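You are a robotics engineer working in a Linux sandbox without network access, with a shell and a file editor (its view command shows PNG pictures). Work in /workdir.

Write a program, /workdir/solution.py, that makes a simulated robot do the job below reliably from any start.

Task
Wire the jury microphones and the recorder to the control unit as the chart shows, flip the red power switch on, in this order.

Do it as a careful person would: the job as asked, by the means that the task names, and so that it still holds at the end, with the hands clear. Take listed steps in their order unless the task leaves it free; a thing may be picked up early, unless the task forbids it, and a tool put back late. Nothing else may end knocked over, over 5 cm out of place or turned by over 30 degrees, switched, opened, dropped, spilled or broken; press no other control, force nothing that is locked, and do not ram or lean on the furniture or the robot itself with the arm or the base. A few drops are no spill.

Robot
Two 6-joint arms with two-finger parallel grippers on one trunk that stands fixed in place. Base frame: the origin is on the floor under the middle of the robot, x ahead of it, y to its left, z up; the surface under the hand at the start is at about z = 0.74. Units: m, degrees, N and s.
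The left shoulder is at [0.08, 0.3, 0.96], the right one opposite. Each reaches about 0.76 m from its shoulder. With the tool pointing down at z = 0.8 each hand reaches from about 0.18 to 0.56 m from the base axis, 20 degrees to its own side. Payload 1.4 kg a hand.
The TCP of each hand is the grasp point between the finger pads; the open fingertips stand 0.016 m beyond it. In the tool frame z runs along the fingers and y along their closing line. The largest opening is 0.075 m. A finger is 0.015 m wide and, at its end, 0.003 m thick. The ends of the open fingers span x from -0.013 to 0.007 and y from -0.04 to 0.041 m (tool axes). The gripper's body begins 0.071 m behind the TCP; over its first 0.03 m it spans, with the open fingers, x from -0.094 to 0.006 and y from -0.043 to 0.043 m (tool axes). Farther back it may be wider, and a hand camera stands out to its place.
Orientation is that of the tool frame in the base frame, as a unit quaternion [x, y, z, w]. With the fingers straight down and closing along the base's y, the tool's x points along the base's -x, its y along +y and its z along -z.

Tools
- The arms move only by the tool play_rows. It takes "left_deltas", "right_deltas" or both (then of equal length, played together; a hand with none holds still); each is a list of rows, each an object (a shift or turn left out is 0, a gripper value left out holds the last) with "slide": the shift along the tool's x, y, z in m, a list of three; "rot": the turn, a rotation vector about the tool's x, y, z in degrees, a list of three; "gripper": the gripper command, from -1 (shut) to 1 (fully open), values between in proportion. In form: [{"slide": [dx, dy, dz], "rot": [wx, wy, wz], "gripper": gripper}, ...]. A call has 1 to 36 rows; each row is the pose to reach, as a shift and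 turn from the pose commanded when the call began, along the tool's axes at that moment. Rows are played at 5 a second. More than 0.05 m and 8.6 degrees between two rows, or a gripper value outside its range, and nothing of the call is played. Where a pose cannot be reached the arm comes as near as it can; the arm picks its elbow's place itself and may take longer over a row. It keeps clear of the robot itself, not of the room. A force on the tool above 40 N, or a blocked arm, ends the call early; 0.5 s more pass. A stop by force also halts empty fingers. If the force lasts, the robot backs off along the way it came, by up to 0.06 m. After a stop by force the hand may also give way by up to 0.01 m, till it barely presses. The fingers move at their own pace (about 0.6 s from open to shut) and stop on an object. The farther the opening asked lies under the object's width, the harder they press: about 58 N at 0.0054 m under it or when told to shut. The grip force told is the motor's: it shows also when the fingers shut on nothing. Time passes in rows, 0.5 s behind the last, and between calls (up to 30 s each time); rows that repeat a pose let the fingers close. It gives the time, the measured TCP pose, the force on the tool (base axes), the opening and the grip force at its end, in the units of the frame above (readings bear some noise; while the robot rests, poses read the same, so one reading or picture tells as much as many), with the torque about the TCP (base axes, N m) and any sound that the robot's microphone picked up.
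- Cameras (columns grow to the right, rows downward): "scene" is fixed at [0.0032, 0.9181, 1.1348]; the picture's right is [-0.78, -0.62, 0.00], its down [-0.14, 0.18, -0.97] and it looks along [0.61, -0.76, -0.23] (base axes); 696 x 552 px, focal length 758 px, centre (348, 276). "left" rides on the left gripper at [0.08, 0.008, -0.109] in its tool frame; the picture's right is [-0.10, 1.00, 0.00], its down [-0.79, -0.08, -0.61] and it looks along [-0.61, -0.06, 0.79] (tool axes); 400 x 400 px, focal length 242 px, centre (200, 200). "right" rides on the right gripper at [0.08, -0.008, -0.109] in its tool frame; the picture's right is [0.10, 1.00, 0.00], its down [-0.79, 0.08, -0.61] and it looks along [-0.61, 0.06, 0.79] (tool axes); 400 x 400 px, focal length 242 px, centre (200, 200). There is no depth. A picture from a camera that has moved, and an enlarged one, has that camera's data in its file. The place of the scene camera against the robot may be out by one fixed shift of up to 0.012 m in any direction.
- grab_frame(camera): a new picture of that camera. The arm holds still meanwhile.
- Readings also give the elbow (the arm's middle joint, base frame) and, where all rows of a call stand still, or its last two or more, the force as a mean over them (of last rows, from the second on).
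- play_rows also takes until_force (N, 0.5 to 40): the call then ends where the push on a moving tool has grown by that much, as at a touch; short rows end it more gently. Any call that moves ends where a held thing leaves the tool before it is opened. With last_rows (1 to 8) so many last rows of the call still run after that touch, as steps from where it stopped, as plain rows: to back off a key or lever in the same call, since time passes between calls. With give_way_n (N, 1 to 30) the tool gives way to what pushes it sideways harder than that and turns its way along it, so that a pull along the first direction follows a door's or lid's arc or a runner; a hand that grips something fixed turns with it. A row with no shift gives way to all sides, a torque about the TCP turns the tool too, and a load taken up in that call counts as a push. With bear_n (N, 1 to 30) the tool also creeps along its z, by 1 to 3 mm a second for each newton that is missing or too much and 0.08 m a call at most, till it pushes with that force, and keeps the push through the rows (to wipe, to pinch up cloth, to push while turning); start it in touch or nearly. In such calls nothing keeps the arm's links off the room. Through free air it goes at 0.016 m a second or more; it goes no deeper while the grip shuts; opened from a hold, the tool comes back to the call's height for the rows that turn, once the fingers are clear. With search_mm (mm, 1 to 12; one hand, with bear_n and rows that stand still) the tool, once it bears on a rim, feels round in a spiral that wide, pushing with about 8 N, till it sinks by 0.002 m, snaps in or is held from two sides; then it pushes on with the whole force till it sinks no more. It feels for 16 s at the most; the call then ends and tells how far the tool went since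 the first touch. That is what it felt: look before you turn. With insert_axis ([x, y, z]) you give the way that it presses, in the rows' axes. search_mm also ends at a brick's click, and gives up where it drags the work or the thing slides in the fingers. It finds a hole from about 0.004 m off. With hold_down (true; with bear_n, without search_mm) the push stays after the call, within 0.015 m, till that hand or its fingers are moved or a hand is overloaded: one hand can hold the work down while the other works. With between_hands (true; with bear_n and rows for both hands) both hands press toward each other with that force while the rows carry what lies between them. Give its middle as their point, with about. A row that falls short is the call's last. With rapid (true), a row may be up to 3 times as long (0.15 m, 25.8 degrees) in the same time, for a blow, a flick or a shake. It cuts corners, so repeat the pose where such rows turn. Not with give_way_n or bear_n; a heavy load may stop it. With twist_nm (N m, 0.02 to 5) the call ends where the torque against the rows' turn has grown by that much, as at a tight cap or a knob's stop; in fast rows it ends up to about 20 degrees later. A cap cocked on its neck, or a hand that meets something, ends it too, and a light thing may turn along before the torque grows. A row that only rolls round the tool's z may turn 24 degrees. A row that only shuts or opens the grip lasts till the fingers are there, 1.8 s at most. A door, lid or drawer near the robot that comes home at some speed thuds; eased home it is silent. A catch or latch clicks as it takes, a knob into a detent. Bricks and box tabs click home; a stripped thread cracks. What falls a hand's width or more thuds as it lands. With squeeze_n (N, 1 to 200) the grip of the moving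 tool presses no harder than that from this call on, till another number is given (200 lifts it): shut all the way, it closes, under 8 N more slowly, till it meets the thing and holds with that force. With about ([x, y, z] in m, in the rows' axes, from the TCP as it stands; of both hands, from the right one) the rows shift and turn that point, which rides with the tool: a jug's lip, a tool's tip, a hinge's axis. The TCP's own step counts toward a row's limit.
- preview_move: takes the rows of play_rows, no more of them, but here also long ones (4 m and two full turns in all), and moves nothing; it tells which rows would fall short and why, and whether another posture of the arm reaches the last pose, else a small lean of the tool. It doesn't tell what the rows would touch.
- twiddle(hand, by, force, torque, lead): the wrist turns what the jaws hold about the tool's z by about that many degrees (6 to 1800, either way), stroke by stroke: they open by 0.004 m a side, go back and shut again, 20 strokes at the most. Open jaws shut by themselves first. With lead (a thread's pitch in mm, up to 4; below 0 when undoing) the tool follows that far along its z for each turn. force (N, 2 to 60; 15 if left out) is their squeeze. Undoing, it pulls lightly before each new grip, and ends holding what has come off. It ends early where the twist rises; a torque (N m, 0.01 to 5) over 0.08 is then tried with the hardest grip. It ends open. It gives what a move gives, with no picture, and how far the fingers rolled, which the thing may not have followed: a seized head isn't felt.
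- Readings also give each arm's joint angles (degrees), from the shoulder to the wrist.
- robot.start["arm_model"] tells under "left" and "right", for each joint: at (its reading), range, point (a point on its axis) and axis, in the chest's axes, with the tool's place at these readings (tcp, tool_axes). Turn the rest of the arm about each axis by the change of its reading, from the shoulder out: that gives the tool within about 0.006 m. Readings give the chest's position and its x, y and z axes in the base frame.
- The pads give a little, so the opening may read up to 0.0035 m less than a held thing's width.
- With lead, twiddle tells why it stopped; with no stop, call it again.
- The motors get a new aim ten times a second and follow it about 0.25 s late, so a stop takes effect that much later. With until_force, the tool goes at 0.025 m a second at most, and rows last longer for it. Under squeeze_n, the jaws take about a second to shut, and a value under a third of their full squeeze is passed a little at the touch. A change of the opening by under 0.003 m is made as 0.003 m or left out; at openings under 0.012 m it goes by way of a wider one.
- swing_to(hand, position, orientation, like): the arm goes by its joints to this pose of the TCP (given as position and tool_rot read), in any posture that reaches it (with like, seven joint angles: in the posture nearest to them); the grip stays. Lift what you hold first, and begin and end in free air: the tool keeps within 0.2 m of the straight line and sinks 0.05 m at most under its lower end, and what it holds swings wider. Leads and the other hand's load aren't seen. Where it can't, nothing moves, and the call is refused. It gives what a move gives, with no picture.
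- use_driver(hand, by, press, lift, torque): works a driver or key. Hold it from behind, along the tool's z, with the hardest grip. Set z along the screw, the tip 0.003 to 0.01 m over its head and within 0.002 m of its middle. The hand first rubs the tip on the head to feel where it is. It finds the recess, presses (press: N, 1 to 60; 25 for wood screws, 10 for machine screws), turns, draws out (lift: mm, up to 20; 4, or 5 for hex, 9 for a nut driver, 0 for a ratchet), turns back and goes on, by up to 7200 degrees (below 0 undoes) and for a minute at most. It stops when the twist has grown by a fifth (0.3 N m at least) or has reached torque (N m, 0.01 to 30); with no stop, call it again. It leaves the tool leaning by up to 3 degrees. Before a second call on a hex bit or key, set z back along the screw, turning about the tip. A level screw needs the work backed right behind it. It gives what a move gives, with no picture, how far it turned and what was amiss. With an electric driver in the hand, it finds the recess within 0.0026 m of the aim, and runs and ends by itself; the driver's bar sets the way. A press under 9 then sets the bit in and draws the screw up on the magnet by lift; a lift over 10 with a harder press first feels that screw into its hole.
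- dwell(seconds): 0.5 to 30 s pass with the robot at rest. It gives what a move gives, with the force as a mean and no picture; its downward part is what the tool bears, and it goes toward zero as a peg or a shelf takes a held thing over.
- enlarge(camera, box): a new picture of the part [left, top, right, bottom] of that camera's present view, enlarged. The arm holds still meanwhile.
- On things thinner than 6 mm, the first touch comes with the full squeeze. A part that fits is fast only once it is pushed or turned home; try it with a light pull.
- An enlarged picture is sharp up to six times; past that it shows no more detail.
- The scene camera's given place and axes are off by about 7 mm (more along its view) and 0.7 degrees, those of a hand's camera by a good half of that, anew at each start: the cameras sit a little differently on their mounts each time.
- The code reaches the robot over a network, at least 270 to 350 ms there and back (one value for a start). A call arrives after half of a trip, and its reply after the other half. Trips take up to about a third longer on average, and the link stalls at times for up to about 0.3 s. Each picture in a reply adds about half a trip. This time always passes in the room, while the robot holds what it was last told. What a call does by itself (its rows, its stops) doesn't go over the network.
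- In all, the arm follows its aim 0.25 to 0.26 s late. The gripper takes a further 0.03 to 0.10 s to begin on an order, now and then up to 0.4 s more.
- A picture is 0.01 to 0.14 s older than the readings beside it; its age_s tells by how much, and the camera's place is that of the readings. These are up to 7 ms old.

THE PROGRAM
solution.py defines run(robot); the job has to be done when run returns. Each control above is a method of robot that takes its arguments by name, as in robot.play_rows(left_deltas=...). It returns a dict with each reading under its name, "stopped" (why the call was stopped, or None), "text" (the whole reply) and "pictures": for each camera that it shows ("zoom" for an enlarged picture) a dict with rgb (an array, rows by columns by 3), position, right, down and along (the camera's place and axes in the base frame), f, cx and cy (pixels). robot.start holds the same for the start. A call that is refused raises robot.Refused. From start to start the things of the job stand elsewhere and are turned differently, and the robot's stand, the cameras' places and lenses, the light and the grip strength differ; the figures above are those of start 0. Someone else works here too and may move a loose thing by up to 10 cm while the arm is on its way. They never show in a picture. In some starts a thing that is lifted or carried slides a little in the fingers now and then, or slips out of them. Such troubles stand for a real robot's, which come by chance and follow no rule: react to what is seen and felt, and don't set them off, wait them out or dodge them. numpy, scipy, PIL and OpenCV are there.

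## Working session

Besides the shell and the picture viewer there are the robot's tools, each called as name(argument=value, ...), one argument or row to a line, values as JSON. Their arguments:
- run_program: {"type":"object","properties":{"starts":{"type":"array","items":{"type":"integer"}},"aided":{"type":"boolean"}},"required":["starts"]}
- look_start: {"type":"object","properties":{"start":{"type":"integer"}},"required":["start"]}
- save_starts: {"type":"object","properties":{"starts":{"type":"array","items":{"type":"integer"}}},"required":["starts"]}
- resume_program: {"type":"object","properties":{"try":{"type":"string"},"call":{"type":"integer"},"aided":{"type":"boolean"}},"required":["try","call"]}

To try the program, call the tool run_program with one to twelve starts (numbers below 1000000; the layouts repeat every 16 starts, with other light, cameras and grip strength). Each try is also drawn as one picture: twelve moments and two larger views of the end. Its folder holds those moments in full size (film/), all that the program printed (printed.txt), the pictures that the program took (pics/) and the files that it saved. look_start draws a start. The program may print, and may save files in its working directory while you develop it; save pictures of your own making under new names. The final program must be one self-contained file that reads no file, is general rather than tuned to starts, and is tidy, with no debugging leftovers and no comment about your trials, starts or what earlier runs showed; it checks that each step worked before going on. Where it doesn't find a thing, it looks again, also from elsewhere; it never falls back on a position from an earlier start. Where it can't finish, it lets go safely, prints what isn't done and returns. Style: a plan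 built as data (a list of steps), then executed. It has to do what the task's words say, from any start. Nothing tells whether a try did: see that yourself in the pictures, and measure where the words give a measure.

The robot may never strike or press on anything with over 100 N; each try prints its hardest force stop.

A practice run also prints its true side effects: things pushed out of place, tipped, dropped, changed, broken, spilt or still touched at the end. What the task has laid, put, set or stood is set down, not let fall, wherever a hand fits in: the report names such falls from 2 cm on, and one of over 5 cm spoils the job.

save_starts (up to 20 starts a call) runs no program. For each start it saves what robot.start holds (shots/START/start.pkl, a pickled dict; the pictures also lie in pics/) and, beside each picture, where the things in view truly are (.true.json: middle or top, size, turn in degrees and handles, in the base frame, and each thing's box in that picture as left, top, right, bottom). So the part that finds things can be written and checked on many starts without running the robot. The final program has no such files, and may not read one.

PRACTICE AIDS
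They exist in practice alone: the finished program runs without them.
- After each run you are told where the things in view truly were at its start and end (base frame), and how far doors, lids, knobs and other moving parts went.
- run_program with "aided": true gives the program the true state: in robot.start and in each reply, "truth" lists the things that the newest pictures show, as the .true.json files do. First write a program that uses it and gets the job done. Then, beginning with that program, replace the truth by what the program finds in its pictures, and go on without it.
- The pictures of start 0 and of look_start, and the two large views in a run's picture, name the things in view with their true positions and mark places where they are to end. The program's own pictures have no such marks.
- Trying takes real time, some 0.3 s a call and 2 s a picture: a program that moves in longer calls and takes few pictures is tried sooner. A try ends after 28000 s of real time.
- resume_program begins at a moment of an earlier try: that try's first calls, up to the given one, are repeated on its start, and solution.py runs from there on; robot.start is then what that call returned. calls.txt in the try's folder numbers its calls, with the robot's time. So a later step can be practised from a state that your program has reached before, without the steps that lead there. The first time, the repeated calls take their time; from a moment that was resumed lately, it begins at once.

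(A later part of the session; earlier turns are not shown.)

View /workdir/dev/t.png

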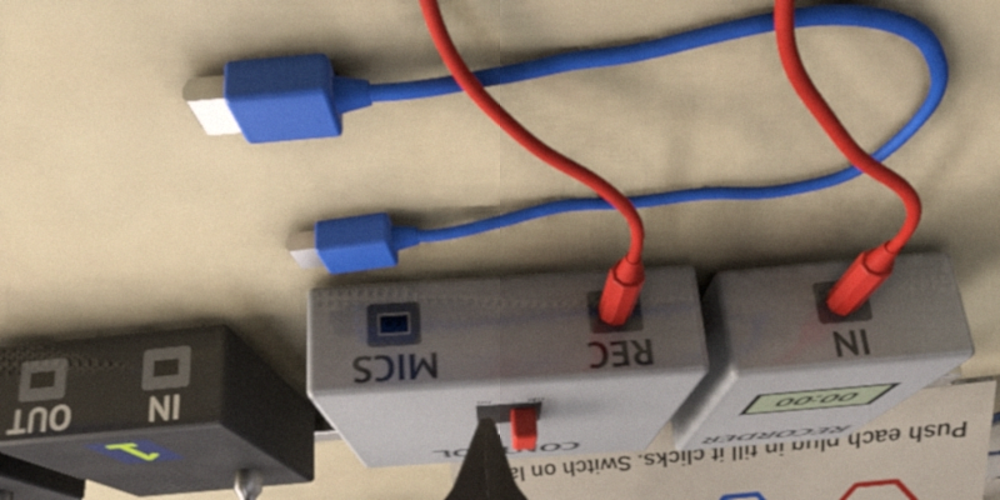

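run_program(
  starts=[136,137,138,139,140,141,142,143],
)

```text
start 136: the program ran to its end; ended at 805 s after 478 calls; force stops 0; side effects: none; picture: runs/029_start136/film.png
truly, at the start (base frame, m): blue lead middle [0.435, 0.26, 0.743]; blue plug middle [0.389, 0.144, 0.747], turned 171.0 degrees; blue plug middle [0.442, 0.136, 0.747], turned 171.0 degrees; blue lead middle [0.385, -0.087, 0.744]; blue plug middle [0.365, 0.036, 0.747], turned -2.0 degrees; blue plug middle [0.419, 0.034, 0.747], turned -3.0 degrees; blue lead middle [0.405, -0.166, 0.744]; blue plug middle [0.34, -0.06, 0.747], turned 21.0 degrees; blue plug middle [0.39, -0.041, 0.748], turned 18.0 degrees; red lead middle [0.289, 0.334, 0.743]; red plug middle [0.28, 0.201, 0.747], turned -172.0 degrees; red plug middle [0.333, 0.208, 0.747], turned -172.0 degrees; red power switch middle [0.519, 0.224, 0.807], slid to 0.0 (shut 0.0, open 0.014); right jury microphone middle [0.583, -0.308, 0.863], turned -89.0 degrees; control unit middle [0.543, 0.215, 0.769], turned -94.0 degrees; recorder middle [0.542, 0.406, 0.769], turned -73.0 degrees
truly, at the end (base frame, m): blue lead middle [0.355, 0.11, 0.752]; blue plug middle [0.481, 0.045, 0.765], turned -92.0 degrees; blue plug middle [0.467, 0.175, 0.766], turned -97.0 degrees; blue lead middle [0.368, -0.097, 0.754]; blue plug middle [0.482, -0.021, 0.766], turned -89.0 degrees; blue plug middle [0.482, -0.113, 0.766], turned -90.0 degrees; blue lead middle [0.363, -0.204, 0.753]; blue plug middle [0.482, -0.176, 0.766], turned -91.0 degrees; blue plug middle [0.481, -0.274, 0.766], turned -92.0 degrees; red lead middle [0.357, 0.337, 0.752]; red plug middle [0.487, 0.273, 0.766], turned -96.0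 degrees; red plug middle [0.482, 0.405, 0.766], turned -81.0 degrees; red power switch middle [0.521, 0.212, 0.807], slid to 0.014 (shut 0.0, open 0.014); recorder middle [0.548, 0.416, 0.769], turned -81.0 degrees; control unit middle [0.546, 0.217, 0.769], turned -96.0 degrees; right jury microphone middle [0.605, -0.309, 0.863], turned -91.0 degrees
truly, parts that move: red power switch slides from 0 (shut) to 14 (open) mm: 0 at the start, 0 to 14 on the way, 14 at the end

start 137: the program ran to its end; ended at 717 s after 443 calls; force stops 0; side effects: none; picture: runs/029_start137/film.png
truly, at the start (base frame, m): blue lead middle [0.435, 0.258, 0.743]; blue plug middle [0.452, 0.134, 0.747], turned -160.0 degrees; blue plug middle [0.503, 0.153, 0.747], turned -160.0 degrees; blue lead middle [0.48, -0.116, 0.743]; blue plug middle [0.422, -0.006, 0.747], turned 12.0 degrees; blue plug middle [0.474, 0.009, 0.747], turned 15.0 degrees; blue lead middle [0.436, -0.233, 0.744]; blue plug middle [0.425, -0.1, 0.747], turned -8.0 degrees; blue plug middle [0.501, -0.128, 0.748], turned -14.0 degrees; red lead middle [0.316, 0.303, 0.743]; red plug middle [0.342, 0.172, 0.747], turned -157.0 degrees; red plug middle [0.392, 0.193, 0.747], turned -157.0 degrees; red power switch middle [0.579, 0.163, 0.807], slid to 0.0 (shut 0.0, open 0.014); recorder middle [0.59, 0.329, 0.769], turned -97.0 degrees; right jury microphone middle [0.649, -0.363, 0.863], turned -97.0 degrees; middle jury microphone middle [0.638, -0.201, 0.863], turned -91.0 degrees
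truly, at the end (base frame, m): blue lead middle [0.41, 0.049, 0.752]; blue plug middle [0.532, -0.008, 0.766], turned -90.0 degrees; blue plug middle [0.529, 0.107, 0.766], turned -93.0 degrees; blue lead middle [0.411, -0.123, 0.753]; blue plug middle [0.532, -0.073, 0.766], turned -90.0 degrees; blue plug middle [0.532, -0.169, 0.766], turned -90.0 degrees; blue lead middle [0.409, -0.271, 0.752]; blue plug middle [0.531, -0.233, 0.766], turned -90.0 degrees; blue plug middle [0.529, -0.316, 0.766], turned -95.0 degrees; red lead middle [0.409, 0.271, 0.753]; red plug middle [0.54, 0.207, 0.766], turned -91.0 degrees; red plug middle [0.535, 0.332, 0.766], turned -95.0 degrees; red power switch middle [0.579, 0.149, 0.807], slid to 0.014 (shut 0.0, open 0.014); recorder middle [0.601, 0.327, 0.769], turned -95.0 degrees; right jury microphone middle [0.649, -0.363, 0.863], turned -97.0 degrees; middle jury microphone middle [0.657, -0.202, 0.863], turned -90.0 degrees
truly, parts that move: red power switch slides from 0 (shut) to 14 (open) mm: 0 at the start, 0 to 14 on the way, 14 at the end

start 138: the program ran to its end; ended at 797 s after 484 calls; force stops 0; side effects: none; picture: runs/029_start138/film.png
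truly, at the start (base frame, m): blue lead middle [0.473, 0.066, 0.743]; blue plug middle [0.444, -0.056, 0.747], turned 179.0 degrees; blue plug middle [0.498, -0.056, 0.747], turned 179.0 degrees; blue lead middle [0.487, -0.367, 0.746]; blue plug middle [0.463, -0.251, 0.747], turned 10.0 degrees; blue plug middle [0.517, -0.242, 0.747], turned 10.0 degrees; blue lead middle [0.408, -0.376, 0.743]; blue plug middle [0.365, -0.258, 0.747], turned 8.0 degrees; blue plug middle [0.419, -0.251, 0.747], turned 8.0 degrees; red lead middle [0.361, 0.047, 0.743]; red plug middle [0.349, -0.086, 0.747], turned -173.0 degrees; red plug middle [0.403, -0.08, 0.747], turned -173.0 degrees; red power switch middle [0.569, 0.017, 0.807], slid to 0.0 (shut 0.0, open 0.014); middle jury microphone middle [0.637, -0.352, 0.863], turned -91.0 degrees; recorder middle [0.583, 0.184, 0.769], turned -90.0 degrees; left jury microphone middle [0.657, -0.185, 0.863], turned -90.0 degrees
truly, at the end (base frame, m): blue lead middle [0.404, -0.101, 0.752]; blue plug middle [0.531, -0.153, 0.766], turned -89.0 degrees; blue plug middle [0.517, -0.037, 0.766], turned -92.0 degrees; blue lead middle [0.412, -0.259, 0.753]; blue plug middle [0.531, -0.218, 0.766], turned -87.0 degrees; blue plug middle [0.532, -0.32, 0.766], turned -89.0 degrees; blue lead middle [0.409, -0.415, 0.752]; blue plug middle [0.532, -0.383, 0.766], turned -90.0 degrees; blue plug middle [0.528, -0.463, 0.766], turned -95.0 degrees; red lead middle [0.408, 0.128, 0.753]; red plug middle [0.532, 0.063, 0.766], turned -94.0 degrees; red plug middle [0.54, 0.184, 0.766], turned -90.0 degrees; red power switch middle [0.569, 0.003, 0.807], slid to 0.014 (shut 0.0, open 0.014); middle jury microphone middle [0.657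, -0.351, 0.863], turned -90.0 degrees; right jury microphone middle [0.649, -0.508, 0.863], turned -96.0 degrees; left jury microphone middle [0.657, -0.185, 0.863], turned -90.0 degrees
truly, parts that move: red power switch slides from 0 (shut) to 14 (open) mm: 0 at the start, 0 to 14 on the way, 14 at the end

start 139: the program ran to its end; ended at 862 s after 532 calls; force stops 0; side effects: none; picture: runs/029_start139/film.png
truly, at the start (base frame, m): blue lead middle [0.499, 0.319, 0.743]; blue plug middle [0.446, 0.218, 0.747], turned 149.0 degrees; blue plug middle [0.492, 0.19, 0.747], turned 149.0 degrees; blue lead middle [0.468, -0.121, 0.743]; blue plug middle [0.371, -0.042, 0.747], turned 38.0 degrees; blue plug middle [0.414, -0.009, 0.747], turned 38.0 degrees; blue lead middle [0.355, -0.279, 0.743]; blue plug middle [0.364, -0.155, 0.747], turned -16.0 degrees; blue plug middle [0.416, -0.17, 0.747], turned -16.0 degrees; red lead middle [0.398, 0.229, 0.743]; red plug middle [0.391, 0.103, 0.747], turned 178.0 degrees; red plug middle [0.444, 0.101, 0.747], turned 178.0 degrees; red power switch middle [0.58, 0.167, 0.807], slid to 0.0 (shut 0.0, open 0.014); recorder middle [0.595, 0.344, 0.769], turned -93.0 degrees; right jury microphone middle [0.652, -0.336, 0.863], turned -89.0 degrees; middle jury microphone middle [0.645, -0.188, 0.863], turned -88.0 degrees
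truly, at the end (base frame, m): blue lead middle [0.415, 0.032, 0.752]; blue plug middle [0.531, -0.005, 0.765], turned -93.0 degrees; blue plug middle [0.531, 0.111, 0.766], turned -92.0 degrees; blue lead middle [0.411, -0.117, 0.752]; blue plug middle [0.532, -0.07, 0.766], turned -89.0 degrees; blue plug middle [0.532, -0.157, 0.766], turned -89.0 degrees; blue lead middle [0.41, -0.258, 0.752]; blue plug middle [0.532, -0.221, 0.766], turned -90.0 degrees; blue plug middle [0.531, -0.3, 0.766], turned -90.0 degrees; red lead middle [0.438, 0.207, 0.754]; red plug middle [0.539, 0.21, 0.766], turned -90.0 degrees; red plug middle [0.534, 0.329, 0.766], turned -83.0 degrees; red power switch middle [0.58, 0.153, 0.807], slid to 0.014 (shut 0.0, open 0.014); recorder middle [0.6, 0.337, 0.769], turned -84.0 degrees; right jury microphone middle [0.655, -0.335, 0.863], turned -91.0 degrees; middle jury microphone middle [0.657, -0.189, 0.863], turned -90.0 degrees
truly, parts that move: red power switch slides from 0 (shut) to 14 (open) mm: 0 at the start, 0 to 14 on the way, 14 at the end
Setback while trying to join control MICS to microphone 1 IN: the left arm was stopped on its way
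Setback while trying to join control MICS to microphone 1 IN: the cable is caught

start 140: the program ran to its end; ended at 788 s after 470 calls; force stops 0; side effects: none; picture: runs/029_start140/film.png
truly, at the start (base frame, m): blue lead middle [0.467, 0.222, 0.743]; blue plug middle [0.438, 0.101, 0.747], turned 179.0 degrees; blue plug middle [0.492, 0.1, 0.747], turned 179.0 degrees; blue lead middle [0.39, -0.148, 0.743]; blue plug middle [0.38, -0.023, 0.747], turned -8.0 degrees; blue plug middle [0.433, -0.03, 0.747], turned -8.0 degrees; blue lead middle [0.537, -0.209, 0.743]; blue plug middle [0.456, -0.113, 0.747], turned 28.0 degrees; blue plug middle [0.504, -0.088, 0.747], turned 28.0 degrees; red lead middle [0.393, 0.321, 0.743]; red plug middle [0.342, 0.197, 0.747], turned 169.0 degrees; red plug middle [0.395, 0.187, 0.747], turned 169.0 degrees; red power switch middle [0.561, 0.162, 0.807], slid to 0.0 (shut 0.0, open 0.014); recorder middle [0.589, 0.336, 0.769], turned -75.0 degrees; right jury microphone middle [0.651, -0.362, 0.863], turned -91.0 degrees; middle jury microphone middle [0.657, -0.195, 0.864], turned -90.0 degrees
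truly, at the end (base frame, m): blue lead middle [0.402, 0.042, 0.752]; blue plug middle [0.532, -0.003, 0.766], turned -89.0 degrees; blue plug middle [0.511, 0.106, 0.766], turned -91.0 degrees; blue lead middle [0.411, -0.121, 0.753]; blue plug middle [0.532, -0.068, 0.766], turned -88.0 degrees; blue plug middle [0.531, -0.165, 0.767], turned -88.0 degrees; blue lead middle [0.538, -0.277, 0.748]; blue plug middle [0.532, -0.329, 0.766], turned -89.0 degrees; blue plug middle [0.532, -0.229, 0.768], turned -88.0 degrees; red lead middle [0.398, 0.265, 0.753]; red plug middle [0.522, 0.206, 0.766], turned -92.0 degrees; red plug middle [0.531, 0.329, 0.766], turned -79.0 degrees; red power switch middle [0.561, 0.148, 0.807], slid to 0.014 (shut 0.0, open 0.014); right jury microphone middle [0.657, -0.361, 0.863], turned -90.0 degrees; recorder middle [0.596, 0.342, 0.769], turned -79.0 degrees; middle jury microphone middle [0.658, -0.196, 0.864], turned -90.0 degrees
truly, parts that move: red power switch slides from 0 (shut) to 14 (open) mm: 0 at the start, 0 to 14 on the way, 14 at the end

start 141: the program ran to its end; ended at 956 s after 546 calls; force stops 0; side effects: none; picture: runs/029_start141/film.png
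truly, at the start (base frame, m): blue lead middle [0.486, 0.238, 0.743]; blue plug middle [0.442, 0.121, 0.747], turned 172.0 degrees; blue plug middle [0.496, 0.114, 0.747], turned 172.0 degrees; blue lead middle [0.457, -0.159, 0.745]; blue plug middle [0.43, -0.032, 0.747], turned -1.0 degrees; blue plug middle [0.486, -0.043, 0.747], turned 4.0 degrees; blue lead middle [0.45, -0.231, 0.743]; blue plug middle [0.399, -0.117, 0.747], turned 9.0 degrees; blue plug middle [0.451, -0.107, 0.747], turned 10.0 degrees; red lead middle [0.353, 0.318, 0.743]; red plug middle [0.328, 0.187, 0.747], turned -179.0 degrees; red plug middle [0.382, 0.188, 0.747], turned -179.0 degrees; red power switch middle [0.561, 0.165, 0.807], slid to 0.0 (shut 0.0, open 0.014); recorder middle [0.592, 0.329, 0.769], turned -88.0 degrees; right jury microphone middle [0.643, -0.362, 0.863], turned -97.0 degrees; middle jury microphone middle [0.639, -0.192, 0.863], turned -90.0 degrees
truly, at the end (base frame, m): blue lead middle [0.402, 0.047, 0.752]; blue plug middle [0.532, -0.001, 0.766], turned -92.0 degrees; blue plug middle [0.513, 0.109, 0.766], turned -91.0 degrees; blue lead middle [0.43, -0.161, 0.754]; blue plug middle [0.53, -0.067, 0.765], turned -87.0 degrees; blue plug middle [0.532, -0.158, 0.766], turned -90.0 degrees; blue lead middle [0.422, -0.22, 0.756]; blue plug middle [0.532, -0.221, 0.766], turned -92.0 degrees; blue plug middle [0.529, -0.31, 0.766], turned -102.0 degrees; red lead middle [0.403, 0.277, 0.752]; red plug middle [0.521, 0.209, 0.766], turned -90.0 degrees; red plug middle [0.54, 0.331, 0.766], turned -90.0 degrees; red power switch middle [0.562, 0.152, 0.807], slid to 0.014 (shut 0.0, open 0.014); right jury microphone middle [0.647, -0.363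, 0.863], turned -100.0 degrees; recorder middle [0.605, 0.331, 0.769], turned -90.0 degrees; control unit middle [0.587, 0.159, 0.769], turned -90.0 degrees
truly, parts that move: red power switch slides from 0 (shut) to 14 (open) mm: 0 at the start, 0 to 14 on the way, 14 at the end
Setback while trying to join microphone 1 OUT to microphone 2 IN: something lies under the fingers
Setback while trying to join microphone 1 OUT to microphone 2 IN: something lies under the fingers
Setback while trying to join microphone 1 OUT to microphone 2 IN: something lies under the fingers
Setback while trying to join microphone 1 OUT to microphone 2 IN: the plug had to be drawn into the open

start 142: the program ran to its end; ended at 755 s after 452 calls; force stops 0; side effects: none; picture: runs/029_start142/film.png
truly, at the start (base frame, m): blue lead middle [0.474, 0.255, 0.743]; blue plug middle [0.445, 0.134, 0.747], turned 179.0 degrees; blue plug middle [0.499, 0.133, 0.747], turned 179.0 degrees; blue lead middle [0.462, -0.155, 0.743]; blue plug middle [0.407, -0.043, 0.747], turned 14.0 degrees; blue plug middle [0.459, -0.03, 0.747], turned 14.0 degrees; blue lead middle [0.335, -0.261, 0.743]; blue plug middle [0.331, -0.136, 0.747], turned -11.0 degrees; blue plug middle [0.385, -0.146, 0.747], turned -11.0 degrees; red lead middle [0.397, 0.174, 0.743]; red plug middle [0.39, 0.041, 0.747], turned -171.0 degrees; red plug middle [0.443, 0.049, 0.747], turned -171.0 degrees; recorder middle [0.593, 0.326, 0.769], turned -85.0 degrees; right jury microphone middle [0.657, -0.355, 0.863], turned -90.0 degrees; middle jury microphone middle [0.657, -0.195, 0.863], turned -90.0 degrees; control unit middle [0.597, 0.157, 0.769], turned -87.0 degrees
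truly, at the end (base frame, m): blue lead middle [0.41, 0.042, 0.752]; blue plug middle [0.531, -0.012, 0.766], turned -92.0 degrees; blue plug middle [0.529, 0.102, 0.765], turned -87.0 degrees; blue lead middle [0.411, -0.122, 0.752]; blue plug middle [0.532, -0.077, 0.766], turned -90.0 degrees; blue plug middle [0.532, -0.163, 0.766], turned -90.0 degrees; blue lead middle [0.411, -0.274, 0.752]; blue plug middle [0.531, -0.228, 0.766], turned -89.0 degrees; blue plug middle [0.532, -0.323, 0.766], turned -91.0 degrees; red lead middle [0.408, 0.266, 0.753]; red plug middle [0.532, 0.202, 0.766], turned -87.0 degrees; red plug middle [0.54, 0.329, 0.766], turned -90.0 degrees; red power switch middle [0.575, 0.148, 0.807], slid to 0.014 (shut 0.0, open 0.014); recorder middle [0.605, 0.329, 0.769], turned -90.0 degrees; right jury microphone middle [0.657, -0.355, 0.863], turned -90.0 degrees; middle jury microphone middle [0.657, -0.195, 0.863], turned -90.0 degrees
truly, parts that move: red power switch slides from 0 (shut) to 14 (open) mm: 0 at the start, 0 to 14 on the way, 14 at the end

start 143: the program ran to its end; ended at 798 s after 459 calls; force stops 0; side effects: none; picture: runs/029_start143/film.png
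truly, at the start (base frame, m): blue lead middle [0.438, 0.233, 0.743]; blue plug middle [0.391, 0.117, 0.747], turned 170.0 degrees; blue plug middle [0.444, 0.108, 0.747], turned 170.0 degrees; blue lead middle [0.456, -0.276, 0.743]; blue plug middle [0.406, -0.164, 0.747], turned 16.0 degrees; blue plug middle [0.458, -0.149, 0.747], turned 16.0 degrees; blue lead middle [0.39, -0.11, 0.743]; blue plug middle [0.304, -0.019, 0.747], turned 31.0 degrees; blue plug middle [0.35, 0.009, 0.747], turned 31.0 degrees; red lead middle [0.29, 0.228, 0.743]; red plug middle [0.287, 0.094, 0.747], turned -170.0 degrees; red plug middle [0.34, 0.104, 0.747], turned -170.0 degrees; red power switch middle [0.521, 0.156, 0.807], slid to 0.0 (shut 0.0, open 0.014); recorder middle [0.543, 0.322, 0.769], turned -88.0 degrees; right jury microphone middle [0.607, -0.355, 0.863], turned -90.0 degrees; middle jury microphone middle [0.607, -0.195, 0.863], turned -90.0 degrees
truly, at the end (base frame, m): blue lead middle [0.354, 0.05, 0.752]; blue plug middle [0.482, -0.003, 0.765], turned -91.0 degrees; blue plug middle [0.466, 0.105, 0.766], turned -97.0 degrees; blue lead middle [0.361, -0.268, 0.753]; blue plug middle [0.48, -0.227, 0.766], turned -89.0 degrees; blue plug middle [0.482, -0.323, 0.766], turned -90.0 degrees; blue lead middle [0.361, -0.118, 0.752]; blue plug middle [0.481, -0.067, 0.766], turned -88.0 degrees; blue plug middle [0.482, -0.163, 0.766], turned -90.0 degrees; red lead middle [0.359, 0.268, 0.753]; red plug middle [0.486, 0.203, 0.766], turned -97.0 degrees; red plug middle [0.489, 0.322, 0.766], turned -90.0 degrees; red power switch middle [0.519, 0.142, 0.807], slid to 0.014 (shut 0.0, open 0.014); right jury microphone middle [0.607, -0.355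, 0.863], turned -90.0 degrees; recorder middle [0.554, 0.322, 0.769], turned -90.0 degrees; middle jury microphone middle [0.607, -0.195, 0.863], turned -90.0 degrees
truly, parts that move: red power switch slides from 0 (shut) to 14 (open) mm: 0 at the start, 0 to 14 on the way, 14 at the end
```

```bash
cd /workdir && for d in runs/028_start* runs/029_start*; do cmp -s solution.py $d/solution.py || echo "differs $d"; done; grep -c "development wrapper\|pickle" solution.py; wc -l solution.py; grep -l "Not done" runs/02[89]_start*/printed.txt; python - <<'E'
from PIL import Image
W=Image.new('RGB',(1280,800))
for k,d in enumerate(('028_start131','029_start141')):
    W.paste(Image.open(f'/workdir/runs/{d}/film.png').convert('RGB').crop((0,600,1280,1000)),(0,400*k))
W.save('/workdir/dev/t.png')
E
```

```text
0
2166 solution.py
```

View /workdir/dev/t.png

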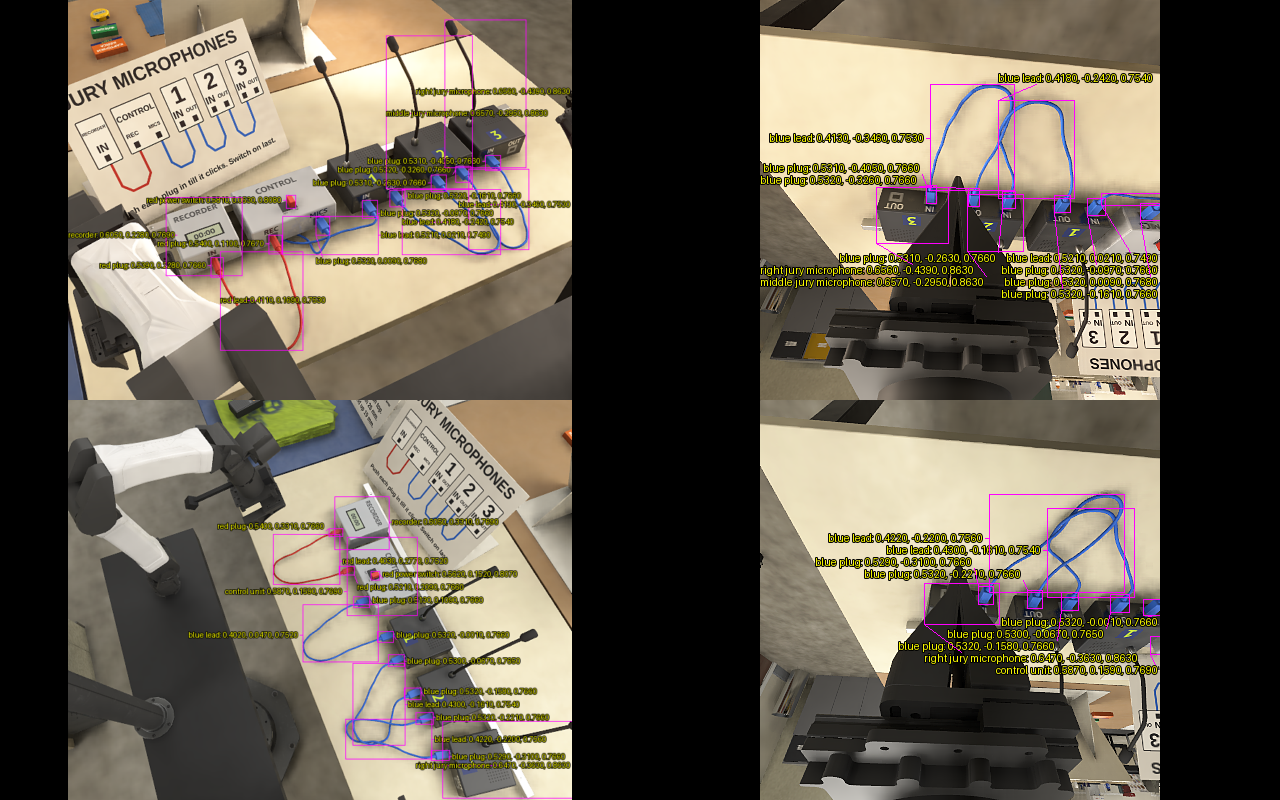

